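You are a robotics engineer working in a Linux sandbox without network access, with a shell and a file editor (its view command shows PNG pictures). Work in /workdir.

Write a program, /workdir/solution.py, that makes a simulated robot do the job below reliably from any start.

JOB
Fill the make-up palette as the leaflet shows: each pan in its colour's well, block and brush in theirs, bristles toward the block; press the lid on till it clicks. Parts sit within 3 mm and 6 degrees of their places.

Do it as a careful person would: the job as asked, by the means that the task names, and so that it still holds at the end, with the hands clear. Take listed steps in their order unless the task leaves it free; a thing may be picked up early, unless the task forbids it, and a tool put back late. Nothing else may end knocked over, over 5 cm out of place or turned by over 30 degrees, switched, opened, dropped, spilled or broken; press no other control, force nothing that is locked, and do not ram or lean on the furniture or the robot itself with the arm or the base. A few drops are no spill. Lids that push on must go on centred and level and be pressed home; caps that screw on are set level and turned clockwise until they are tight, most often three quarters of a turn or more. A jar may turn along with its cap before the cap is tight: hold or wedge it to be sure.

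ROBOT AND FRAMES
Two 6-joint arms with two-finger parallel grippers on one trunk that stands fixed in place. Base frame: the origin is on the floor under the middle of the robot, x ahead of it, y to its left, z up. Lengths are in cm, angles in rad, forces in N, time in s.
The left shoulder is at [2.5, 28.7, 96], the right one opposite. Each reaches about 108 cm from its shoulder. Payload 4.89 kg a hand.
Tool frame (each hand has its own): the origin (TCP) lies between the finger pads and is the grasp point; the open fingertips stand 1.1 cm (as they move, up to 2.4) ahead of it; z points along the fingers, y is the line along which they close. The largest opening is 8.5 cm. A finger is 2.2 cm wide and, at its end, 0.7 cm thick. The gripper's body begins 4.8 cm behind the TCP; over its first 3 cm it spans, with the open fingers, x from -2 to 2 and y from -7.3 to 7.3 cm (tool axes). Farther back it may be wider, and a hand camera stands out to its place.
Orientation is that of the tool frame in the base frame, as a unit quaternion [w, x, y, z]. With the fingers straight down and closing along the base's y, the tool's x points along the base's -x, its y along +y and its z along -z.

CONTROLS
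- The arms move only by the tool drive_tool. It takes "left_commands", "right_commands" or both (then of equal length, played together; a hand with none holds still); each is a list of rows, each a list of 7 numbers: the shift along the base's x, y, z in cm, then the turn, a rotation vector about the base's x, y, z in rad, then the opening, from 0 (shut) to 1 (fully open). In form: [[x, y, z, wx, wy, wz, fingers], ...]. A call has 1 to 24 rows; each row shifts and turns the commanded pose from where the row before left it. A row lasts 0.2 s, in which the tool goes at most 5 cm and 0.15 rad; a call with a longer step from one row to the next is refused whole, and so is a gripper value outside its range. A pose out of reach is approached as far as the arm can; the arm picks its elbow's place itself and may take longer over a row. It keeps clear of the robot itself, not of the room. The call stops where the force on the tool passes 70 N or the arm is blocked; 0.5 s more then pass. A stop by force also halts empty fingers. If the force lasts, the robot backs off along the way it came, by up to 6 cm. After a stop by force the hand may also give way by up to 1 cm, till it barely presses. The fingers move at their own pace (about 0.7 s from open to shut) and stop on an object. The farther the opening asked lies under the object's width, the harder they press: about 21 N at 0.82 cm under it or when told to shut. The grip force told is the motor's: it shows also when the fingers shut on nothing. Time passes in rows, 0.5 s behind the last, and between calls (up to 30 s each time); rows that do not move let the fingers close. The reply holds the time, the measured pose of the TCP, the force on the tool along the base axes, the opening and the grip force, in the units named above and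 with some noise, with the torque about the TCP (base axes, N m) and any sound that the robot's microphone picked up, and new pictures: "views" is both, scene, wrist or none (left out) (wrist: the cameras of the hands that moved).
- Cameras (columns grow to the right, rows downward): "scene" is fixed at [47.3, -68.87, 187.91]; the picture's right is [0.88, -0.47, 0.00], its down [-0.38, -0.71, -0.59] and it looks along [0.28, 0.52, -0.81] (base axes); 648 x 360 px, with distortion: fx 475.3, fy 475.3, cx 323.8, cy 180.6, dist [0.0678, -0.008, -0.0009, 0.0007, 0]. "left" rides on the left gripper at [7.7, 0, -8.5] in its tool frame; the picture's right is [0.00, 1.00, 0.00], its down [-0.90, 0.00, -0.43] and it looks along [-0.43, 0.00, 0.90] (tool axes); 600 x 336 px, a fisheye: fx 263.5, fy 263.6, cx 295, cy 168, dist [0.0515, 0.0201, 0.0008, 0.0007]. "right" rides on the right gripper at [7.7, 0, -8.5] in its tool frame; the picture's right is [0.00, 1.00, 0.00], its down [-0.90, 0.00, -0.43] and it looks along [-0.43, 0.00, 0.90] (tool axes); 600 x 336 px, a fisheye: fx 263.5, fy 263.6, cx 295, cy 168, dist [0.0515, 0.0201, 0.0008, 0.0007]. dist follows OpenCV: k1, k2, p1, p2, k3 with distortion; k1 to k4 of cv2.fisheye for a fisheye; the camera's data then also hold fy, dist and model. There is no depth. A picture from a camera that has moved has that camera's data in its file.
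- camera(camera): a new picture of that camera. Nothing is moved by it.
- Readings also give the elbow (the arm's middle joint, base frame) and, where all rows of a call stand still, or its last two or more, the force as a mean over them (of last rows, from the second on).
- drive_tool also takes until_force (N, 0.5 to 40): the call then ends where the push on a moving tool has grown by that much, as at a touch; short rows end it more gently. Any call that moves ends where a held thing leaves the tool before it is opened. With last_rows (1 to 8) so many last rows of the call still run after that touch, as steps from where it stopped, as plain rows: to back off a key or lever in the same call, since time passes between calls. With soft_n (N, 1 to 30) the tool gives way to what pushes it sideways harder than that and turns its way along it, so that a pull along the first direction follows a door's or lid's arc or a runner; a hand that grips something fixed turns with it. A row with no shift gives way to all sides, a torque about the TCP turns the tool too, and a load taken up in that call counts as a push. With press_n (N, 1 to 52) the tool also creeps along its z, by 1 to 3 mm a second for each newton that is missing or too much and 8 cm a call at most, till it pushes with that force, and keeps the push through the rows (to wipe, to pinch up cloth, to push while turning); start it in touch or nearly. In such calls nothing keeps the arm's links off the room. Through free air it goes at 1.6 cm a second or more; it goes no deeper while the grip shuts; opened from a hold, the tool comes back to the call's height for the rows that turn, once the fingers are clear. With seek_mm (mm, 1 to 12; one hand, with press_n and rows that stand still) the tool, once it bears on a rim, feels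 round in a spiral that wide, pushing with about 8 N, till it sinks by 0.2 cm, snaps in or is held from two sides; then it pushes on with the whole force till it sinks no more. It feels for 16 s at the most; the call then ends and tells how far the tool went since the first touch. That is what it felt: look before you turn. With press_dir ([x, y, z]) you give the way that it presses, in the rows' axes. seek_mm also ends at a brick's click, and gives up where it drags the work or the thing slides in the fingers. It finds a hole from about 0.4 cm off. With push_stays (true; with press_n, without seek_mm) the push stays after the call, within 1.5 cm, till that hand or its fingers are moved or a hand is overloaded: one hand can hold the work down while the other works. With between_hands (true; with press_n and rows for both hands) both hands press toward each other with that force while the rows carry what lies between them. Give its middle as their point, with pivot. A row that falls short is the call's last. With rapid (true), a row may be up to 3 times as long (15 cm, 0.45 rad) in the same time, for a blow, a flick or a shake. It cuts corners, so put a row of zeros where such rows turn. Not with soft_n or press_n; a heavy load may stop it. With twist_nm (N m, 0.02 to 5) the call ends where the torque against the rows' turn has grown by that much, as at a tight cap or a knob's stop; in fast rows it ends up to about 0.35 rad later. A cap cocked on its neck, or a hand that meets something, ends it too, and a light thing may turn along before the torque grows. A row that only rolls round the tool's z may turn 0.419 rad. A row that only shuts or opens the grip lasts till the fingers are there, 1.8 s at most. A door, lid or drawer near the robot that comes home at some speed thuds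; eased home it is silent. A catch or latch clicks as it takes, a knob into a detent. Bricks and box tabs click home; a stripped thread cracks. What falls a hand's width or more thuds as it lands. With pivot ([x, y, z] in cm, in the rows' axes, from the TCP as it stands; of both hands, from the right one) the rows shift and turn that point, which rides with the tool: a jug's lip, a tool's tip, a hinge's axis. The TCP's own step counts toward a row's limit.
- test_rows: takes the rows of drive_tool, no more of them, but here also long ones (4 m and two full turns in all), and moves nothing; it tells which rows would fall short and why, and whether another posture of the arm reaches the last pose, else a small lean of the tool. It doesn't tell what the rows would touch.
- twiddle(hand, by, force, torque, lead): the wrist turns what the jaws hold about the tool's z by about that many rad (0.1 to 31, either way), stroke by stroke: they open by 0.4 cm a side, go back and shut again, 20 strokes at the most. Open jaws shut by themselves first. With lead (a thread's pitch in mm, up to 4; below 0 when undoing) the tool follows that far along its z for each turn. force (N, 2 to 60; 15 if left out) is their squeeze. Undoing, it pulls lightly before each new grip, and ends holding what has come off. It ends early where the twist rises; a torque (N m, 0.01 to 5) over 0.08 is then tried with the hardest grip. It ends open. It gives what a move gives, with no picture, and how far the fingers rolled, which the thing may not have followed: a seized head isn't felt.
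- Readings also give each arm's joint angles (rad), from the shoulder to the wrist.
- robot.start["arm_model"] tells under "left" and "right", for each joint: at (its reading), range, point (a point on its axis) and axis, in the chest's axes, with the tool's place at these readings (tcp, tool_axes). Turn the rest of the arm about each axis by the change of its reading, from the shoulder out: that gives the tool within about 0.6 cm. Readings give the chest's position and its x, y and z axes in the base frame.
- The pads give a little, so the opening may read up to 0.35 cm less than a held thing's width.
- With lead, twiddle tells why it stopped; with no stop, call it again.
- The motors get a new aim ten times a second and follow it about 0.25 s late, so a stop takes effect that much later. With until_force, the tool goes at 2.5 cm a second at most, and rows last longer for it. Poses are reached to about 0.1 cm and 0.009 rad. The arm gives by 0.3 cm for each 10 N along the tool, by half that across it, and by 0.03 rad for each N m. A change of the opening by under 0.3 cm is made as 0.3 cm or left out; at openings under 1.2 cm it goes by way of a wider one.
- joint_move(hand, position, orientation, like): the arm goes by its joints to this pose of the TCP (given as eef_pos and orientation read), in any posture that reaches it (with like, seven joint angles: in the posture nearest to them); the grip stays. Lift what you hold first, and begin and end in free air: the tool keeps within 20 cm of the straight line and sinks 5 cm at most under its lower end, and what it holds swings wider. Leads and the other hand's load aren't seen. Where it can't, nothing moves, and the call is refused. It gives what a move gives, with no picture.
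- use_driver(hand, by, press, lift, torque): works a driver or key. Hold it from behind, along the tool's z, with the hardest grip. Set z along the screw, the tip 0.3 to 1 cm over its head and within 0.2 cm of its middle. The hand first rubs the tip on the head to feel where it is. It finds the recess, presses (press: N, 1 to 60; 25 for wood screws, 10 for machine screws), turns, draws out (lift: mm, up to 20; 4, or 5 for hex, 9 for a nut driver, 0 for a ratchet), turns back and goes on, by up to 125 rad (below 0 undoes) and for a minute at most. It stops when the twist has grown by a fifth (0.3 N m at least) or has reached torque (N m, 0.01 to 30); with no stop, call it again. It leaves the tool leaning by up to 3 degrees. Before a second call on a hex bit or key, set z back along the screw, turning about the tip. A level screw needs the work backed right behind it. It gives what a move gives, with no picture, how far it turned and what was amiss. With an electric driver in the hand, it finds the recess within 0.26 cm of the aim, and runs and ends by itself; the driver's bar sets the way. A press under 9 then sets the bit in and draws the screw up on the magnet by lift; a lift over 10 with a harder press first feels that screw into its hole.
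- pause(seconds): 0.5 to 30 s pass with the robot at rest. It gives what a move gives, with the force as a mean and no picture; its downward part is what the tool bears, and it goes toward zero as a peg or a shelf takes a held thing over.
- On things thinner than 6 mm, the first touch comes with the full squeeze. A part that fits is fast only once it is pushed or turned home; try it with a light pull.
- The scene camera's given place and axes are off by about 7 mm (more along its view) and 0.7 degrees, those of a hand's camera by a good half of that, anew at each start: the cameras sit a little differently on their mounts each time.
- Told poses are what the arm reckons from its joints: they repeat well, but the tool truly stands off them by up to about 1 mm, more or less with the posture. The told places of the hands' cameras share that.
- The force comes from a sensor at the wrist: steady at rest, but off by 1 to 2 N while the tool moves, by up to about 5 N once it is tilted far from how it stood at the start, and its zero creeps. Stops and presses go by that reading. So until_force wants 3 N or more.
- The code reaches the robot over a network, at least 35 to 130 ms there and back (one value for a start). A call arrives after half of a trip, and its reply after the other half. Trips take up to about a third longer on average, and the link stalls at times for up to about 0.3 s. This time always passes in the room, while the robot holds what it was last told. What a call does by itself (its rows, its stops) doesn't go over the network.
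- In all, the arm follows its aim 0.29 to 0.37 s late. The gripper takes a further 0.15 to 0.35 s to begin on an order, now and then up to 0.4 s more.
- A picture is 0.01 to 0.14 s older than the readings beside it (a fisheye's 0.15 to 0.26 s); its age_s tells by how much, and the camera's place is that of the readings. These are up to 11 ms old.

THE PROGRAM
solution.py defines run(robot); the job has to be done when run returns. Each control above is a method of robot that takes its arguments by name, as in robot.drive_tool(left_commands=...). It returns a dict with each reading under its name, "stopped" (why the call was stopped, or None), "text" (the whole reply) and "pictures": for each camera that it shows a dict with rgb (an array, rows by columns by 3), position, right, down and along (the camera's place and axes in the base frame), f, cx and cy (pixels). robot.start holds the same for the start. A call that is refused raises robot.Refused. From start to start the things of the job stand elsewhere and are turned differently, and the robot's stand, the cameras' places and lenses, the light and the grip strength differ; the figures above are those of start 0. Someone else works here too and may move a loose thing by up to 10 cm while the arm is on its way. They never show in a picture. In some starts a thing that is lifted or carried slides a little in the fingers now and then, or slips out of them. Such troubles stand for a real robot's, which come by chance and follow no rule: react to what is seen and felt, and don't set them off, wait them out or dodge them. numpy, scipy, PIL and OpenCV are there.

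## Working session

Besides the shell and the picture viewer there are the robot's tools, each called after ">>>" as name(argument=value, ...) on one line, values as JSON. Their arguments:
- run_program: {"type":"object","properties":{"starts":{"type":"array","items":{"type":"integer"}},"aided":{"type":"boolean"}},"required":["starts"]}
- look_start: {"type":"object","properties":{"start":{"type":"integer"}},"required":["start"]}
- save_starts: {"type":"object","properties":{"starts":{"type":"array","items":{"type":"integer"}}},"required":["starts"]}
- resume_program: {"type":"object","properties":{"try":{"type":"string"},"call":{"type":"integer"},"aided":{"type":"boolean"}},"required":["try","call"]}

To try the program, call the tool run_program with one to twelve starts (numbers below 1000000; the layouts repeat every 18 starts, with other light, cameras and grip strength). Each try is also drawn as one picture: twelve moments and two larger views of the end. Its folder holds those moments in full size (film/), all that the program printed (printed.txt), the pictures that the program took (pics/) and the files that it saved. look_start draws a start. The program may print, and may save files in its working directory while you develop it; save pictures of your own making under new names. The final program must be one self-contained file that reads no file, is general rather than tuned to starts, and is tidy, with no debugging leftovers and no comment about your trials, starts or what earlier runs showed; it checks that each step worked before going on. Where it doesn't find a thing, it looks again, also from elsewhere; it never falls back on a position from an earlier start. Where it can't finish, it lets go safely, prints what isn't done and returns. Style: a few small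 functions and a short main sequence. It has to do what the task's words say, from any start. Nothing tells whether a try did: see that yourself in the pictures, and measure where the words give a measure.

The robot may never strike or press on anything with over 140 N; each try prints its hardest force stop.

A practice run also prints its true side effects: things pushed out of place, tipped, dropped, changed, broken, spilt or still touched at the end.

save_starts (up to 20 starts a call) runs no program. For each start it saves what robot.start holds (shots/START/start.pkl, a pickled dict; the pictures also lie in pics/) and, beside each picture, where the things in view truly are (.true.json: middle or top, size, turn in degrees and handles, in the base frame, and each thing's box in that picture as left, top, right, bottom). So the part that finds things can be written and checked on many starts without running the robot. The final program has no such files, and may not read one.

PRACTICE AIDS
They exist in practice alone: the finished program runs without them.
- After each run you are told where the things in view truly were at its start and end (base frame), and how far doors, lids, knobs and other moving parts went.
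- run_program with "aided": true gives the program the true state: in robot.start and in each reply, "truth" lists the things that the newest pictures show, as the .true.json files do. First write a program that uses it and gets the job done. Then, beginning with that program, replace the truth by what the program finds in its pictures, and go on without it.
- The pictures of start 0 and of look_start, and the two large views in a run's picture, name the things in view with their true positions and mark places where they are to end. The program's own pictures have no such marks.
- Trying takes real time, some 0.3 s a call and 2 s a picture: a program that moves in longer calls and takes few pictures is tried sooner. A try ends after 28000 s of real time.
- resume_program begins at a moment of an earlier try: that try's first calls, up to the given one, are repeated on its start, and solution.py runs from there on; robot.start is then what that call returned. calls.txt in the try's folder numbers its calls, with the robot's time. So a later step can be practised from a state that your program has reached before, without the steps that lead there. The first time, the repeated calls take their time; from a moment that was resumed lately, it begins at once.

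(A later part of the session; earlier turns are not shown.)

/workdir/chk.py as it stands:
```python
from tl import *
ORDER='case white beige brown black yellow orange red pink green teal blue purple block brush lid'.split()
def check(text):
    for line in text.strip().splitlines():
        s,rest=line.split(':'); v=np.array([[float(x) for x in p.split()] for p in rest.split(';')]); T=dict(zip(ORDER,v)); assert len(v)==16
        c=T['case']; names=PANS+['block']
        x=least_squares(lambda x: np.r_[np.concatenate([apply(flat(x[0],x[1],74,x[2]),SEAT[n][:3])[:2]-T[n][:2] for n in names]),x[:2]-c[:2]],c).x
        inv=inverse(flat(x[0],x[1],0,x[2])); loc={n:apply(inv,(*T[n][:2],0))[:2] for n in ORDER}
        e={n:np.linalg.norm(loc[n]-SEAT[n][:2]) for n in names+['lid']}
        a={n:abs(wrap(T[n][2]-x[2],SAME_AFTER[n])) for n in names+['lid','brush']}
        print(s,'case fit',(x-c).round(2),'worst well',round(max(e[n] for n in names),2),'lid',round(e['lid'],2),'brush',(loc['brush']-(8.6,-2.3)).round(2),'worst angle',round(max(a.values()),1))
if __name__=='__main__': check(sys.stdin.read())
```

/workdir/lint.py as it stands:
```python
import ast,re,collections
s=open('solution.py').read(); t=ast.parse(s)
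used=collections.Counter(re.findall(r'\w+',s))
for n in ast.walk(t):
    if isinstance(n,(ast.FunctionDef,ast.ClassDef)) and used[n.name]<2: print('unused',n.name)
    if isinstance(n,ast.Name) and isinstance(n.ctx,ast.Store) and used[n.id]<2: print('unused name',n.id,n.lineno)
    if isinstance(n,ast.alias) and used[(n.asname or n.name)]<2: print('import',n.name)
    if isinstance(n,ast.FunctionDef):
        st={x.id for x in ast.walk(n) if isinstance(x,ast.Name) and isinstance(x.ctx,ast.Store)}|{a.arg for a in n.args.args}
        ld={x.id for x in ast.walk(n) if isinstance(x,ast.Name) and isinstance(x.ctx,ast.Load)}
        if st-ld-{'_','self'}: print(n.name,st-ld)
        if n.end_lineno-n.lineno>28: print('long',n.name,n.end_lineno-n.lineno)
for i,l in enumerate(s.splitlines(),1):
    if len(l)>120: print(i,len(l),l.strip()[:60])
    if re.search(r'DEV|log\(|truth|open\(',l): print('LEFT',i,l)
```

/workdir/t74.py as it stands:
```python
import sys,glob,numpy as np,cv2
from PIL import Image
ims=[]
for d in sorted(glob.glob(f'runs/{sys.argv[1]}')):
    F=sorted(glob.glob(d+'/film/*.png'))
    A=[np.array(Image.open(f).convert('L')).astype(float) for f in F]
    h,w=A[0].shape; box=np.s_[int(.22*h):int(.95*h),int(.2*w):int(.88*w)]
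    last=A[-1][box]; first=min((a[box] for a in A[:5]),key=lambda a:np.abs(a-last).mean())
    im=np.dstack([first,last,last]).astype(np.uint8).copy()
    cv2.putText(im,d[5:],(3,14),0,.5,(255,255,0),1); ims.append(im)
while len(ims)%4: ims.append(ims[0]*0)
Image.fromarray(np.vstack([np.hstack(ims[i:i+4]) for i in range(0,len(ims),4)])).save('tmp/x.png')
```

>>> run_program(starts=[152,153,154,155,156,157,116,117,118,119,120,121])

```text
start 152: the program ran to its end; ended at 544 s after 200 calls; force stops 0; side effects: none; picture: runs/039_start152/film.png
truly, at the start (base frame, cm): palette case middle [93.4, 14.2, 75.0], turned -90.0 degrees; white pan middle [82.6, -23.9, 74.6], turned 49.0 degrees; beige pan middle [79.2, 48.8, 74.6], turned 93.0 degrees; brown pan middle [79.7, -13.6, 75.0], turned -108.0 degrees; black pan middle [90.4, 46.9, 74.6], turned 76.0 degrees; yellow pan middle [87.0, 40.7, 75.0], turned -98.0 degrees; orange pan middle [89.3, -24.4, 74.6], turned 124.0 degrees; red pan middle [97.1, 31.1, 75.0], turned -14.0 degrees; pink pan middle [86.1, -9.2, 75.0], turned -100.0 degrees; green pan middle [91.9, -9.2, 75.0], turned -79.0 degrees; teal pan middle [92.7, 42.4, 75.0], turned 93.0 degrees; blue pan middle [80.3, 33.2, 75.0], turned -78.0 degrees; purple pan middle [80.3, -9.2, 75.0], turned -91.0 degrees; blending block middle [104.5, 38.2, 74.8], turned -167.0 degrees; lip brush middle [96.8, -12.3, 75.0], turned -6.0 degrees; palette lid middle [74.3, 11.5, 75.9], turned -83.0 degrees
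truly, at the end (base frame, cm): palette case middle [93.8, 14.4, 75.0], turned -91.0 degrees; white pan middle [98.4, 23.7, 75.4], turned 89.0 degrees; beige pan middle [98.3, 19.3, 75.4], turned 89.0 degrees; brown pan middle [98.2, 14.9, 75.4], turned -91.0 degrees; black pan middle [98.1, 10.6, 75.4], turned -1.0 degrees; yellow pan middle [94.0, 23.8, 75.4], turned -91.0 degrees; orange pan middle [93.9, 19.4, 75.4], turned 179.0 degrees; red pan middle [93.8, 15.0, 75.4], turned -1.0 degrees; pink pan middle [93.8, 10.6, 75.4], turned -91.0 degrees; green pan middle [89.6, 23.9, 75.4], turned -92.0 degrees; teal pan middle [89.5, 19.5, 75.4], turned -1.0 degrees; blue pan middle [89.5, 15.1, 75.4], turned -91.0 degrees; purple pan middle [89.4, 10.7, 75.4], turned -91.0 degrees; blending block middle [97.4, 5.8, 75.5], turned 179.0 degrees; lip brush middle [91.3, 5.9, 75.8], turned -91.0 degrees; palette lid middle [93.8, 14.4, 76.7], turned -91.0 degrees
The palette is filled and shut.

start 153: the program ran to its end; ended at 665 s after 247 calls; force stops 0; side effects: none; picture: runs/039_start153/film.png
truly, at the start (base frame, cm): palette case middle [92.5, 6.0, 75.0], turned -93.0 degrees; white pan middle [90.1, -27.6, 74.6], turned -68.0 degrees; beige pan middle [86.1, 34.8, 75.0], turned -90.0 degrees; brown pan middle [84.6, -29.8, 74.6], turned 28.0 degrees; black pan middle [91.9, 34.8, 75.0], turned -103.0 degrees; yellow pan middle [86.1, 42.1, 74.6], turned -49.0 degrees; orange pan middle [90.5, -19.8, 75.0], turned -109.0 degrees; red pan middle [91.9, 28.2, 75.0], turned -81.0 degrees; pink pan middle [86.1, -14.2, 75.0], turned -100.0 degrees; green pan middle [91.9, -14.2, 75.0], turned -79.0 degrees; teal pan middle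 [86.4, 26.3, 75.0], turned -167.0 degrees; blue pan middle [79.6, 25.8, 75.0], turned -95.0 degrees; purple pan middle [80.3, -14.2, 75.0], turned -91.0 degrees; blending block middle [96.8, 31.5, 75.1], turned -84.0 degrees; lip brush middle [96.8, -17.3, 75.0], turned -6.0 degrees; palette lid middle [74.2, 5.4, 75.9], turned 93.0 degrees
truly, at the end (base frame, cm): palette case middle [94.8, 10.4, 75.0], turned -94.0 degrees; white pan middle [99.9, 19.4, 75.4], turned 86.0 degrees; beige pan middle [99.5, 15.1, 75.4], turned -94.0 degrees; brown pan middle [99.2, 10.7, 75.4], turned 86.0 degrees; black pan middle [98.9, 6.3, 75.4], turned -94.0 degrees; yellow pan middle [95.4, 19.8, 75.4], turned -4.0 degrees; orange pan middle [95.2, 15.4, 75.4], turned -4.0 degrees; red pan middle [94.9, 11.0, 75.4], turned -94.0 degrees; pink pan middle [94.6, 6.6, 75.4], turned -94.0 degrees; green pan middle [91.1, 20.0, 75.4], turned -94.0 degrees; teal pan middle [90.8, 15.7, 75.4], turned -94.0 degrees; blue pan middle [90.5, 11.2, 75.4], turned -4.0 degrees; purple pan middle [90.2, 6.9, 75.4], turned -94.0 degrees; blending block middle [98.1, 1.6, 75.5], turned -93.0 degrees; lip brush middle [91.9, 1.9, 75.8], turned -94.0 degrees; palette lid middle [94.8, 10.4, 76.7], turned 86.0 degrees
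Once more: the left camera could not be tuned.
The palette is filled and shut.

start 154: the program ran to its end; ended at 514 s after 201 calls; force stops 0; side effects: none; picture: runs/039_start154/film.png
truly, at the start (base frame, cm): palette case middle [88.4, 17.8, 75.0], turned -94.0 degrees; white pan middle [74.8, -12.3, 75.0], turned -73.0 degrees; beige pan middle [77.6, 46.2, 75.0], turned 149.0 degrees; brown pan middle [78.4, -20.5, 74.6], turned 14.0 degrees; black pan middle [87.1, 52.2, 74.6], turned -45.0 degrees; yellow pan middle [81.5, 53.5, 74.6], turned -118.0 degrees; orange pan middle [84.4, -18.2, 74.6], turned 104.0 degrees; red pan middle [86.9, 38.2, 75.0], turned -81.0 degrees; pink pan middle [80.2, -5.3, 75.0], turned -96.0 degrees; green pan middle [92.1, -8.2, 75.0], turned -114.0 degrees; teal pan middle [79.2, 40.2, 75.0], turned -27.0 degrees; blue pan middle [73.7, 40.8, 75.0], turned 166.0 degrees; purple pan middle [74.4, -5.7, 75.0], turned -87.0 degrees; blending block middle [91.8, 41.5, 75.1], turned -84.0 degrees; lip brush middle [93.9, 2.2, 74.6], turned 80.0 degrees; palette lid middle [69.2, 15.7, 75.9], turned -94.0 degrees
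truly, at the end (base frame, cm): palette case middle [88.6, 17.9, 75.0], turned -94.0 degrees; white pan middle [93.6, 26.9, 75.4], turned -94.0 degrees; beige pan middle [93.3, 22.5, 75.4], turned 86.0 degrees; brown pan middle [93.0, 18.1, 75.4], turned 86.0 degrees; black pan middle [92.6, 13.8, 75.4], turned -4.0 degrees; yellow pan middle [89.3, 27.2, 75.4], turned 176.0 degrees; orange pan middle [89.0, 22.8, 75.4], turned 176.0 degrees; red pan middle [88.6, 18.5, 75.4], turned -94.0 degrees; pink pan middle [88.2, 14.1, 75.4], turned -94.0 degrees; green pan middle [84.9, 27.6, 75.4], turned -94.0 degrees; teal pan middle [84.6, 23.2, 75.4], turned -5.0 degrees; blue pan middle [84.2, 18.8, 75.4], turned 176.0 degrees; purple pan middle [83.9, 14.4, 75.4], turned -95.0 degrees; blending block middle [91.7, 9.1, 75.5], turned -94.0 degrees; lip brush middle [85.7, 9.5, 75.8], turned -94.0 degrees; palette lid middle [88.6, 17.9, 76.7], turned -94.0 degrees
The palette is filled and shut.

start 155: the program ran to its end; ended at 513 s after 197 calls; force stops 0; side effects: none; picture: runs/039_start155/film.png
truly, at the start (base frame, cm): palette case middle [88.2, 24.6, 75.0], turned -89.0 degrees; white pan middle [78.0, -8.2, 75.0], turned -149.0 degrees; beige pan middle [79.1, 58.5, 74.6], turned 41.0 degrees; brown pan middle [74.6, -15.5, 74.6], turned -76.0 degrees; black pan middle [85.7, 50.0, 75.0], turned -102.0 degrees; yellow pan middle [74.1, 49.9, 75.0], turned -86.0 degrees; orange pan middle [86.5, -13.8, 74.6], turned 168.0 degrees; red pan middle [85.8, 43.4, 75.0], turned -81.0 degrees; pink pan middle [81.1, 0.8, 75.0], turned -100.0 degrees; green pan middle [91.6, -2.1, 75.0], turned 6.0 degrees; teal pan middle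 [79.7, 44.3, 75.0], turned -6.0 degrees; blue pan middle [72.4, 45.2, 75.0], turned -74.0 degrees; purple pan middle [75.3, 0.8, 75.0], turned -91.0 degrees; blending block middle [101.8, 48.1, 74.8], turned 77.0 degrees; lip brush middle [96.3, -0.5, 74.6], turned -2.0 degrees; palette lid middle [70.5, 19.8, 75.9], turned -91.0 degrees
truly, at the end (base frame, cm): palette case middle [88.4, 24.9, 75.0], turned -90.0 degrees; white pan middle [92.7, 34.3, 75.4], turned -90.0 degrees; beige pan middle [92.7, 29.9, 75.4], turned 0.0 degrees; brown pan middle [92.7, 25.5, 75.4], turned -90.0 degrees; black pan middle [92.8, 21.2, 75.4], turned -90.0 degrees; yellow pan middle [88.3, 34.3, 75.4], turned -180.0 degrees; orange pan middle [88.3, 29.9, 75.4], turned -180.0 degrees; red pan middle [88.4, 25.5, 75.4], turned -90.0 degrees; pink pan middle [88.4, 21.1, 75.4], turned -90.0 degrees; green pan middle [84.0, 34.3, 75.4], turned 0.0 degrees; teal pan middle [84.0, 29.9, 75.4], turned 0.0 degrees; blue pan middle [84.0, 25.5, 75.4], turned -90.0 degrees; purple pan middle [84.0, 21.1, 75.4], turned -90.0 degrees; blending block middle [92.2, 16.4, 75.5], turned 90.0 degrees; lip brush middle [86.2, 16.3, 75.8], turned -90.0 degrees; palette lid middle [88.4, 24.9, 76.7], turned -90.0 degrees
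The palette is filled and shut.

start 156: the program ran to its end; ended at 527 s after 204 calls; force stops 0; side effects: none; picture: runs/039_start156/film.png
truly, at the start (base frame, cm): palette case middle [86.8, 13.7, 75.0], turned -92.0 degrees; white pan middle [75.3, -15.8, 75.0], turned -77.0 degrees; beige pan middle [81.0, 37.8, 75.0], turned -100.0 degrees; brown pan middle [85.8, -25.2, 74.6], turned -70.0 degrees; black pan middle [85.6, 41.4, 75.0], turned -168.0 degrees; yellow pan middle [81.1, 49.9, 74.6], turned 109.0 degrees; orange pan middle [82.1, -17.2, 75.0], turned 97.0 degrees; red pan middle [86.9, 33.2, 75.0], turned -81.0 degrees; pink pan middle [81.1, -9.2, 75.0], turned -100.0 degrees; green pan middle [88.6, -13.3, 75.0], turned 106.0 degrees; teal pan middle [81.1, 33.2, 75.0], turned -89.0 degrees; blue pan middle [74.2, 31.9, 75.0], turned 5.0 degrees; purple pan middle [75.3, -9.2, 75.0], turned -91.0 degrees; blending block middle [91.8, 36.5, 75.1], turned -84.0 degrees; lip brush middle [96.6, -8.3, 74.6], turned 5.0 degrees; palette lid middle [68.8, 14.0, 75.9], turned -89.0 degrees
truly, at the end (base frame, cm): palette case middle [86.7, 14.5, 75.0], turned -92.0 degrees; white pan middle [91.3, 23.8, 75.4], turned -92.0 degrees; beige pan middle [91.2, 19.4, 75.4], turned -92.0 degrees; brown pan middle [91.1, 15.0, 75.4], turned -2.0 degrees; black pan middle [90.9, 10.6, 75.4], turned -92.0 degrees; yellow pan middle [87.0, 23.9, 75.4], turned 88.0 degrees; orange pan middle [86.8, 19.5, 75.4], turned 178.0 degrees; red pan middle [86.7, 15.1, 75.4], turned -91.0 degrees; pink pan middle [86.6, 10.7, 75.4], turned -92.0 degrees; green pan middle [82.6, 24.0, 75.4], turned 178.0 degrees; teal pan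 middle [82.4, 19.6, 75.4], turned -91.0 degrees; blue pan middle [82.3, 15.2, 75.4], turned -2.0 degrees; purple pan middle [82.2, 10.8, 75.4], turned -92.0 degrees; blending block middle [90.2, 5.9, 75.5], turned -92.0 degrees; lip brush middle [84.1, 6.0, 75.8], turned -92.0 degrees; palette lid middle [86.7, 14.5, 76.7], turned -92.0 degrees
The palette is filled and shut.

start 157: the program ran to its end; ended at 515 s after 192 calls; force stops 0; side effects: none; picture: runs/039_start157/film.png
truly, at the start (base frame, cm): palette case middle [90.0, 6.8, 75.0], turned -90.0 degrees; white pan middle [80.7, -29.6, 74.6], turned -120.0 degrees; beige pan middle [73.7, 41.3, 74.6], turned -12.0 degrees; brown pan middle [81.1, -20.8, 75.0], turned -76.0 degrees; black pan middle [86.9, 34.8, 75.0], turned -103.0 degrees; yellow pan middle [82.0, 42.2, 74.6], turned 139.0 degrees; orange pan middle [75.0, -23.2, 75.0], turned -107.0 degrees; red pan middle [86.1, 25.6, 75.0], turned 158.0 degrees; pink pan middle [81.1, -14.2, 75.0], turned -100.0 degrees; green pan middle [86.9, -14.2, 75.0], turned -79.0 degrees; teal pan middle [78.2, 27.1, 75.0], turned 149.0 degrees; blue pan middle [73.5, 28.5, 75.0], turned -80.0 degrees; purple pan middle [75.3, -14.2, 75.0], turned -91.0 degrees; blending block middle [91.8, 31.5, 75.1], turned -84.0 degrees; lip brush middle [91.8, -17.3, 75.0], turned -6.0 degrees; palette lid middle [68.7, 5.4, 75.9], turned -85.0 degrees
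truly, at the end (base frame, cm): palette case middle [90.6, 7.4, 75.0], turned -91.0 degrees; white pan middle [95.1, 16.7, 75.4], turned -91.0 degrees; beige pan middle [95.0, 12.3, 75.4], turned -91.0 degrees; brown pan middle [95.0, 7.9, 75.4], turned -1.0 degrees; black pan middle [94.9, 3.5, 75.4], turned -91.0 degrees; yellow pan middle [90.7, 16.8, 75.4], turned 89.0 degrees; orange pan middle [90.6, 12.3, 75.4], turned -1.0 degrees; red pan middle [90.6, 7.9, 75.4], turned -91.0 degrees; pink pan middle [90.5, 3.6, 75.4], turned -91.0 degrees; green pan middle [86.3, 16.8, 75.4], turned -91.0 degrees; teal pan middle [86.2, 12.4, 75.4], turned 89.0 degrees; blue pan middle [86.2, 8.0, 75.4], turned -91.0 degrees; purple pan middle [86.2, 3.6, 75.4], turned -91.0 degrees; blending block middle [94.3, -1.2, 75.5], turned -91.0 degrees; lip brush middle [88.3, -1.2, 75.8], turned -91.0 degrees; palette lid middle [90.6, 7.4, 76.7], turned -91.0 degrees
The palette is filled and shut.

start 116: the program ran to its end; ended at 532 s after 197 calls; force stops 0; side effects: none; picture: runs/039_start116/film.png
truly, at the start (base frame, cm): palette case middle [93.4, 14.2, 75.0], turned -90.0 degrees; white pan middle [82.6, -23.9, 74.6], turned 49.0 degrees; beige pan middle [79.2, 48.8, 74.6], turned 93.0 degrees; brown pan middle [79.7, -13.6, 75.0], turned -108.0 degrees; black pan middle [90.4, 46.9, 74.6], turned 76.0 degrees; yellow pan middle [87.0, 40.7, 75.0], turned -98.0 degrees; orange pan middle [89.3, -24.4, 74.6], turned 124.0 degrees; red pan middle [97.1, 31.1, 75.0], turned -14.0 degrees; pink pan middle [86.1, -9.2, 75.0], turned -100.0 degrees; green pan middle [91.9, -9.2, 75.0], turned -79.0 degrees; teal pan middle [92.7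, 42.4, 75.0], turned 93.0 degrees; blue pan middle [80.3, 33.2, 75.0], turned -78.0 degrees; purple pan middle [80.3, -9.2, 75.0], turned -91.0 degrees; blending block middle [104.5, 38.2, 74.8], turned -167.0 degrees; lip brush middle [96.8, -12.3, 75.0], turned -6.0 degrees; palette lid middle [74.3, 11.5, 75.9], turned -83.0 degrees
truly, at the end (base frame, cm): palette case middle [93.5, 14.4, 75.0], turned -91.0 degrees; white pan middle [98.1, 23.6, 75.4], turned 89.0 degrees; beige pan middle [97.9, 19.2, 75.4], turned 89.0 degrees; brown pan middle [97.9, 14.9, 75.4], turned -91.0 degrees; black pan middle [97.7, 10.5, 75.4], turned -1.0 degrees; yellow pan middle [93.7, 23.7, 75.4], turned -91.0 degrees; orange pan middle [93.6, 19.3, 75.4], turned 179.0 degrees; red pan middle [93.5, 15.0, 75.4], turned -2.0 degrees; pink pan middle [93.4, 10.5, 75.4], turned -91.0 degrees; green pan middle [89.3, 23.9, 75.4], turned -91.0 degrees; teal pan middle [89.2, 19.4, 75.4], turned -1.0 degrees; blue pan middle [89.1, 15.1, 75.4], turned -91.0 degrees; purple pan middle [89.0, 10.7, 75.4], turned -91.0 degrees; blending block middle [97.1, 5.7, 75.5], turned 178.0 degrees; lip brush middle [91.1, 5.9, 75.8], turned -91.0 degrees; palette lid middle [93.5, 14.4, 76.7], turned -91.0 degrees
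The palette is filled and shut.

start 117: the program ran to its end; ended at 591 s after 212 calls; force stops 0; side effects: none; picture: runs/039_start117/film.png
truly, at the start (base frame, cm): palette case middle [92.5, 6.0, 75.0], turned -93.0 degrees; white pan middle [90.1, -27.6, 74.6], turned -68.0 degrees; beige pan middle [86.1, 34.8, 75.0], turned -90.0 degrees; brown pan middle [84.6, -29.8, 74.6], turned 28.0 degrees; black pan middle [91.9, 34.8, 75.0], turned -103.0 degrees; yellow pan middle [86.1, 42.1, 74.6], turned -49.0 degrees; orange pan middle [90.5, -19.8, 75.0], turned -109.0 degrees; red pan middle [91.9, 28.2, 75.0], turned -81.0 degrees; pink pan middle [86.1, -14.2, 75.0], turned -100.0 degrees; green pan middle [91.9, -14.2, 75.0], turned -79.0 degrees; teal pan middle [86.4, 26.3, 75.0], turned -167.0 degrees; blue pan middle [79.6, 25.8, 75.0], turned -95.0 degrees; purple pan middle [80.3, -14.2, 75.0], turned -91.0 degrees; blending block middle [96.8, 31.5, 75.1], turned -84.0 degrees; lip brush middle [96.8, -17.3, 75.0], turned -6.0 degrees; palette lid middle [74.2, 5.4, 75.9], turned 93.0 degrees
truly, at the end (base frame, cm): palette case middle [92.7, 6.2, 75.0], turned -94.0 degrees; white pan middle [97.7, 15.3, 75.4], turned 86.0 degrees; beige pan middle [97.4, 10.9, 75.4], turned -94.0 degrees; brown pan middle [97.1, 6.5, 75.4], turned 86.0 degrees; black pan middle [96.8, 2.1, 75.4], turned -94.0 degrees; yellow pan middle [93.3, 15.6, 75.4], turned -4.0 degrees; orange pan middle [93.0, 11.2, 75.4], turned -94.0 degrees; red pan middle [92.8, 6.8, 75.4], turned -94.0 degrees; pink pan middle [92.5, 2.5, 75.4], turned -94.0 degrees; green pan middle [89.0, 15.9, 75.4], turned -93.0 degrees; teal pan middle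 [88.7, 11.5, 75.4], turned -94.0 degrees; blue pan middle [88.4, 7.1, 75.4], turned -4.0 degrees; purple pan middle [88.1, 2.7, 75.4], turned -94.0 degrees; blending block middle [96.0, -2.5, 75.5], turned -94.0 degrees; lip brush middle [89.9, -2.2, 75.8], turned -94.0 degrees; palette lid middle [92.7, 6.2, 76.7], turned 86.0 degrees
The palette is filled and shut.

start 118: the program ran to its end; ended at 727 s after 242 calls; force stops 0; side effects: none; picture: runs/039_start118/film.png
truly, at the start (base frame, cm): palette case middle [88.4, 17.8, 75.0], turned -94.0 degrees; white pan middle [74.8, -12.3, 75.0], turned -73.0 degrees; beige pan middle [77.6, 46.2, 75.0], turned 149.0 degrees; brown pan middle [78.4, -20.5, 74.6], turned 14.0 degrees; black pan middle [87.1, 52.2, 74.6], turned -45.0 degrees; yellow pan middle [81.5, 53.5, 74.6], turned -118.0 degrees; orange pan middle [84.4, -18.2, 74.6], turned 104.0 degrees; red pan middle [86.9, 38.2, 75.0], turned -81.0 degrees; pink pan middle [80.2, -5.3, 75.0], turned -96.0 degrees; green pan middle [92.1, -8.2, 75.0], turned -114.0 degrees; teal pan middle [79.2, 40.2, 75.0], turned -27.0 degrees; blue pan middle [73.7, 40.8, 75.0], turned 166.0 degrees; purple pan middle [74.4, -5.7, 75.0], turned -87.0 degrees; blending block middle [91.8, 41.5, 75.1], turned -84.0 degrees; lip brush middle [93.9, 2.2, 74.6], turned 80.0 degrees; palette lid middle [69.2, 15.7, 75.9], turned -94.0 degrees
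truly, at the end (base frame, cm): palette case middle [91.0, 20.4, 75.0], turned -94.0 degrees; white pan middle [96.0, 29.4, 75.4], turned -94.0 degrees; beige pan middle [95.7, 25.0, 75.4], turned 86.0 degrees; brown pan middle [95.4, 20.7, 75.4], turned 86.0 degrees; black pan middle [95.1, 16.3, 75.4], turned -4.0 degrees; yellow pan middle [91.6, 29.7, 75.4], turned 176.0 degrees; orange pan middle [91.3, 25.3, 75.4], turned 176.0 degrees; red pan middle [91.0, 20.9, 75.4], turned -94.0 degrees; pink pan middle [90.7, 16.6, 75.4], turned -94.0 degrees; green pan middle [87.2, 30.0, 75.4], turned -94.0 degrees; teal pan middle [86.9, 25.6, 75.4], turned -4.0 degrees; blue pan middle [86.7, 21.2, 75.4], turned 176.0 degrees; purple pan middle [86.4, 16.8, 75.4], turned -94.0 degrees; blending block middle [94.3, 11.6, 75.5], turned -94.0 degrees; lip brush middle [88.2, 11.9, 75.8], turned -94.0 degrees; palette lid middle [91.0, 20.4, 76.7], turned -94.0 degrees
Once more: the left camera could not be tuned.
Once more: the left hand was stopped: stopped in row 8 (left hand): the held thing left the tool; the commanded pose is now the measured one.
The palette is filled and shut.

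start 119: the program ran to its end; ended at 550 s after 201 calls; force stops 0; side effects: none; picture: runs/039_start119/film.png
truly, at the start (base frame, cm): palette case middle [88.2, 24.6, 75.0], turned -89.0 degrees; white pan middle [78.0, -8.2, 75.0], turned -149.0 degrees; beige pan middle [79.1, 58.5, 74.6], turned 41.0 degrees; brown pan middle [74.6, -15.5, 74.6], turned -76.0 degrees; black pan middle [85.7, 50.0, 75.0], turned -102.0 degrees; yellow pan middle [74.1, 49.9, 75.0], turned -86.0 degrees; orange pan middle [86.5, -13.8, 74.6], turned 168.0 degrees; red pan middle [85.8, 43.4, 75.0], turned -81.0 degrees; pink pan middle [81.1, 0.8, 75.0], turned -100.0 degrees; green pan middle [91.6, -2.1, 75.0], turned 6.0 degrees; teal pan middle [79.7, 44.3, 75.0], turned -6.0 degrees; blue pan middle [72.4, 45.2, 75.0], turned -74.0 degrees; purple pan middle [75.3, 0.8, 75.0], turned -91.0 degrees; blending block middle [101.8, 48.1, 74.8], turned 77.0 degrees; lip brush middle [96.3, -0.5, 74.6], turned -2.0 degrees; palette lid middle [70.5, 19.8, 75.9], turned -91.0 degrees
truly, at the end (base frame, cm): palette case middle [88.2, 24.8, 75.0], turned -89.0 degrees; white pan middle [92.5, 34.2, 75.4], turned -89.0 degrees; beige pan middle [92.5, 29.8, 75.4], turned 1.0 degrees; brown pan middle [92.6, 25.4, 75.4], turned -89.0 degrees; black pan middle [92.6, 21.0, 75.4], turned -89.0 degrees; yellow pan middle [88.1, 34.1, 75.4], turned -179.0 degrees; orange pan middle [88.1, 29.7, 75.4], turned -179.0 degrees; red pan middle [88.2, 25.4, 75.4], turned -89.0 degrees; pink pan middle [88.3, 20.9, 75.4], turned -89.0 degrees; green pan middle [83.7, 34.1, 75.4], turned 1.0 degrees; teal pan middle [83.7, 29.7, 75.4], turned 1.0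 degrees; blue pan middle [83.8, 25.3, 75.4], turned -89.0 degrees; purple pan middle [83.8, 20.9, 75.4], turned -89.0 degrees; blending block middle [92.1, 16.2, 75.5], turned 91.0 degrees; lip brush middle [86.0, 16.2, 75.8], turned -89.0 degrees; palette lid middle [88.2, 24.8, 76.7], turned -90.0 degrees
Once more: the lid is not where it was.
The palette is filled and shut.

start 120: the program ran to its end; ended at 565 s after 210 calls; force stops 0; side effects: none; picture: runs/039_start120/film.png
truly, at the start (base frame, cm): palette case middle [86.8, 13.7, 75.0], turned -92.0 degrees; white pan middle [75.3, -15.8, 75.0], turned -77.0 degrees; beige pan middle [81.0, 37.8, 75.0], turned -100.0 degrees; brown pan middle [85.8, -25.2, 74.6], turned -70.0 degrees; black pan middle [85.6, 41.4, 75.0], turned -168.0 degrees; yellow pan middle [81.1, 49.9, 74.6], turned 109.0 degrees; orange pan middle [82.1, -17.2, 75.0], turned 97.0 degrees; red pan middle [86.9, 33.2, 75.0], turned -81.0 degrees; pink pan middle [81.1, -9.2, 75.0], turned -100.0 degrees; green pan middle [88.6, -13.3, 75.0], turned 106.0 degrees; teal pan middle [81.1, 33.2, 75.0], turned -89.0 degrees; blue pan middle [74.2, 31.9, 75.0], turned 5.0 degrees; purple pan middle [75.3, -9.2, 75.0], turned -91.0 degrees; blending block middle [91.8, 36.5, 75.1], turned -84.0 degrees; lip brush middle [96.6, -8.3, 74.6], turned 5.0 degrees; palette lid middle [68.8, 14.0, 75.9], turned -89.0 degrees
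truly, at the end (base frame, cm): palette case middle [86.7, 14.3, 75.0], turned -91.0 degrees; white pan middle [91.3, 23.5, 75.4], turned -91.0 degrees; beige pan middle [91.2, 19.1, 75.4], turned 179.0 degrees; brown pan middle [91.0, 14.7, 75.4], turned -2.0 degrees; black pan middle [90.9, 10.3, 75.4], turned -91.0 degrees; yellow pan middle [86.9, 23.6, 75.4], turned 89.0 degrees; orange pan middle [86.8, 19.2, 75.4], turned 179.0 degrees; red pan middle [86.7, 14.8, 75.4], turned -91.0 degrees; pink pan middle [86.6, 10.4, 75.4], turned -91.0 degrees; green pan middle [82.5, 23.7, 75.4], turned 179.0 degrees; teal pan middle [82.4, 19.3, 75.4], turned -92.0 degrees; blue pan middle [82.3, 14.9, 75.4], turned -1.0 degrees; purple pan middle [82.2, 10.6, 75.4], turned -91.0 degrees; blending block middle [90.2, 5.5, 75.5], turned -91.0 degrees; lip brush middle [84.3, 5.7, 75.8], turned -92.0 degrees; palette lid middle [86.7, 14.3, 76.7], turned -91.0 degrees
The palette is filled and shut.

start 121: the program ran to its end; ended at 512 s after 187 calls; force stops 0; side effects: none; picture: runs/039_start121/film.png
truly, at the start (base frame, cm): palette case middle [90.0, 6.8, 75.0], turned -90.0 degrees; white pan middle [80.7, -29.6, 74.6], turned -120.0 degrees; beige pan middle [73.7, 41.4, 74.6], turned -12.0 degrees; brown pan middle [81.1, -20.8, 75.0], turned -76.0 degrees; black pan middle [86.9, 34.8, 75.0], turned -103.0 degrees; yellow pan middle [82.0, 42.2, 74.6], turned 139.0 degrees; orange pan middle [75.0, -23.2, 75.0], turned -107.0 degrees; red pan middle [86.1, 25.6, 75.0], turned 158.0 degrees; pink pan middle [81.1, -14.2, 75.0], turned -100.0 degrees; green pan middle [86.9, -14.2, 75.0], turned -79.0 degrees; teal pan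 middle [78.2, 27.1, 75.0], turned 149.0 degrees; blue pan middle [73.4, 28.5, 75.0], turned -80.0 degrees; purple pan middle [75.3, -14.2, 75.0], turned -91.0 degrees; blending block middle [91.8, 31.5, 75.1], turned -84.0 degrees; lip brush middle [91.8, -17.3, 75.0], turned -6.0 degrees; palette lid middle [68.7, 5.4, 75.9], turned -85.0 degrees
truly, at the end (base frame, cm): palette case middle [90.2, 7.1, 75.0], turned -90.0 degrees; white pan middle [94.6, 16.4, 75.4], turned -90.0 degrees; beige pan middle [94.6, 12.0, 75.4], turned -90.0 degrees; brown pan middle [94.6, 7.6, 75.4], turned 0.0 degrees; black pan middle [94.5, 3.3, 75.4], turned -90.0 degrees; yellow pan middle [90.2, 16.5, 75.4], turned 90.0 degrees; orange pan middle [90.2, 12.0, 75.4], turned 0.0 degrees; red pan middle [90.2, 7.6, 75.4], turned -91.0 degrees; pink pan middle [90.2, 3.2, 75.4], turned -90.0 degrees; green pan middle [85.9, 16.4, 75.4], turned -90.0 degrees; teal pan middle [85.9, 12.1, 75.4], turned 90.0 degrees; blue pan middle [85.8, 7.7, 75.4], turned -90.0 degrees; purple pan middle [85.8, 3.2, 75.4], turned -90.0 degrees; blending block middle [93.9, -1.6, 75.5], turned -90.0 degrees; lip brush middle [87.9, -1.6, 75.8], turned -90.0 degrees; palette lid middle [90.2, 7.1, 76.7], turned -90.0 degrees
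The palette is filled and shut.
```

```bash
cd /workdir; python3 chk.py <<'E'
152: 93.8 14.4 -91;98.4 23.7 89;98.3 19.3 89;98.2 14.9 -91;98.1 10.6 -1;94.0 23.8 -91;93.9 19.4 179;93.8 15.0 -1;93.8 10.6 -91;89.6 23.9 -92;89.5 19.5 -1;89.5 15.1 -91;89.4 10.7 -91;97.4 5.8 179;91.3 5.9 -91;93.8 14.4 -91
153: 94.8 10.4 -94;99.9 19.4 86;99.5 15.1 -94;99.2 10.7 86;98.9 6.3 -94;95.4 19.8 -4;95.2 15.4 -4;94.9 11.0 -94;94.6 6.6 -94;91.1 20.0 -94;90.8 15.7 -94;90.5 11.2 -4;90.2 6.9 -94;98.1 1.6 -93;91.9 1.9 -94;94.8 10.4 86
154: 88.6 17.9 -94;93.6 26.9 -94;93.3 22.5 86;93.0 18.1 86;92.6 13.8 -4;89.3 27.2 176;89.0 22.8 176;88.6 18.5 -94;88.2 14.1 -94;84.9 27.6 -94;84.6 23.2 -5;84.2 18.8 176;83.9 14.4 -95;91.7 9.1 -94;85.7 9.5 -94;88.6 17.9 -94
155: 88.4 24.9 -90;92.7 34.3 -90;92.7 29.9 0;92.7 25.5 -90;92.8 21.2 -90;88.3 34.3 -180;88.3 29.9 -180;88.4 25.5 -90;88.4 21.1 -90;84.0 34.3 0;84.0 29.9 0;84.0 25.5 -90;84.0 21.1 -90;92.2 16.4 90;86.2 16.3 -90;88.4 24.9 -90
156: 86.7 14.5 -92;91.3 23.8 -92;91.2 19.4 -92;91.1 15.0 -2;90.9 10.6 -92;87.0 23.9 88;86.8 19.5 178;86.7 15.1 -91;86.6 10.7 -92;82.6 24.0 178;82.4 19.6 -91;82.3 15.2 -2;82.2 10.8 -92;90.2 5.9 -92;84.1 6.0 -92;86.7 14.5 -92
157: 90.6 7.4 -91;95.1 16.7 -91;95.0 12.3 -91;95.0 7.9 -1;94.9 3.5 -91;90.7 16.8 89;90.6 12.3 -1;90.6 7.9 -91;90.5 3.6 -91;86.3 16.8 -91;86.2 12.4 89;86.2 8.0 -91;86.2 3.6 -91;94.3 -1.2 -91;88.3 -1.2 -91;90.6 7.4 -91
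116: 93.5 14.4 -91;98.1 23.6 89;97.9 19.2 89;97.9 14.9 -91;97.7 10.5 -1;93.7 23.7 -91;93.6 19.3 179;93.5 15.0 -2;93.4 10.5 -91;89.3 23.9 -91;89.2 19.4 -1;89.1 15.1 -91;89.0 10.7 -91;97.1 5.7 178;91.1 5.9 -91;93.5 14.4 -91
117: 92.7 6.2 -94;97.7 15.3 86;97.4 10.9 -94;97.1 6.5 86;96.8 2.1 -94;93.3 15.6 -4;93.0 11.2 -94;92.8 6.8 -94;92.5 2.5 -94;89.0 15.9 -93;88.7 11.5 -94;88.4 7.1 -4;88.1 2.7 -94;96.0 -2.5 -94;89.9 -2.2 -94;92.7 6.2 86
118: 91.0 20.4 -94;96.0 29.4 -94;95.7 25.0 86;95.4 20.7 86;95.1 16.3 -4;91.6 29.7 176;91.3 25.3 176;91.0 20.9 -94;90.7 16.6 -94;87.2 30.0 -94;86.9 25.6 -4;86.7 21.2 176;86.4 16.8 -94;94.3 11.6 -94;88.2 11.9 -94;91.0 20.4 -94
119: 88.2 24.8 -89;92.5 34.2 -89;92.5 29.8 1;92.6 25.4 -89;92.6 21.0 -89;88.1 34.1 -179;88.1 29.7 -179;88.2 25.4 -89;88.3 20.9 -89;83.7 34.1 1;83.7 29.7 1;83.8 25.3 -89;83.8 20.9 -89;92.1 16.2 91;86.0 16.2 -89;88.2 24.8 -90
120: 86.7 14.3 -91;91.3 23.5 -91;91.2 19.1 179;91.0 14.7 -2;90.9 10.3 -91;86.9 23.6 89;86.8 19.2 179;86.7 14.8 -91;86.6 10.4 -91;82.5 23.7 179;82.4 19.3 -92;82.3 14.9 -1;82.2 10.6 -91;90.2 5.5 -91;84.3 5.7 -92;86.7 14.3 -91
121: 90.2 7.1 -90;94.6 16.4 -90;94.6 12.0 -90;94.6 7.6 0;94.5 3.3 -90;90.2 16.5 90;90.2 12.0 0;90.2 7.6 -91;90.2 3.2 -90;85.9 16.4 -90;85.9 12.1 90;85.8 7.7 -90;85.8 3.2 -90;93.9 -1.6 -90;87.9 -1.6 -90;90.2 7.1 -90
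E
python3 t74.py '039*'; cmp solution.py final_035.py && echo same; python3 lint.py | grep -v np.log
```

```text
152 case fit [ 0.02  0.01 -0.1 ] worst well 0.08 lid 0.02 brush [-0.04 -0.05] worst angle 0.9
153 case fit [ 0.03 -0.01  0.21] worst well 0.09 lid 0.04 brush [ 0.06 -0.06] worst angle 0.8
154 case fit [-0.04 -0.02 -0.42] worst well 0.09 lid 0.05 brush [-0.03  0.1 ] worst angle 0.6
155 case fit [-0.03  0.01  0.28] worst well 0.08 lid 0.03 brush [0.   0.09] worst angle 0.3
156 case fit [-0.02  0.01  0.43] worst well 0.1 lid 0.02 brush [-0.02 -0.05] worst angle 0.6
157 case fit [-0.02 -0.04  0.4 ] worst well 0.08 lid 0.04 brush [-0.02  0.11] worst angle 0.4
116 case fit [-0.03 -0.04 -0.35] worst well 0.1 lid 0.05 brush [-0.09  0.13] worst angle 0.6
117 case fit [0.02 0.02 0.29] worst well 0.11 lid 0.03 brush [-0.01  0.03] worst angle 0.7
118 case fit [-0.   -0.06  0.41] worst well 0.09 lid 0.06 brush [0.   0.04] worst angle 0.4
119 case fit [-0.01 -0.05 -0.33] worst well 0.08 lid 0.05 brush [-0.08  0.01] worst angle 0.7
120 case fit [-0.04 -0.09 -0.52] worst well 0.08 lid 0.09 brush [-0.03  0.17] worst angle 0.5
121 case fit [-0.01 -0.06 -0.32] worst well 0.11 lid 0.06 brush [0.05 0.06] worst angle 0.7
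same
unused run
```

View /workdir/tmp/x.png

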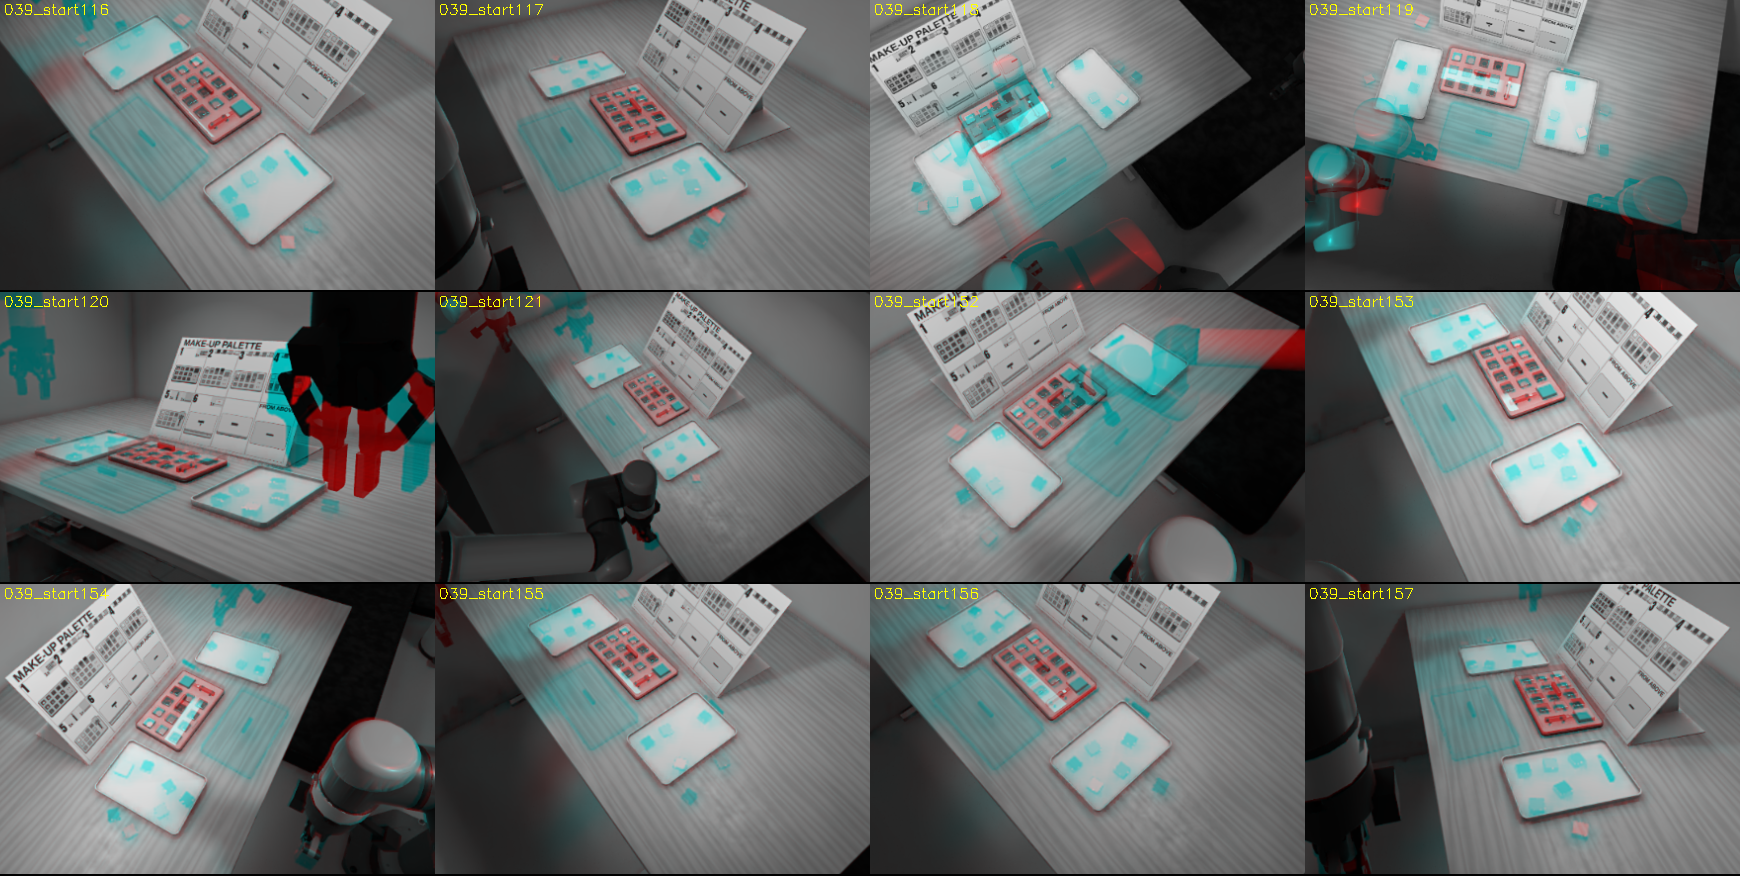

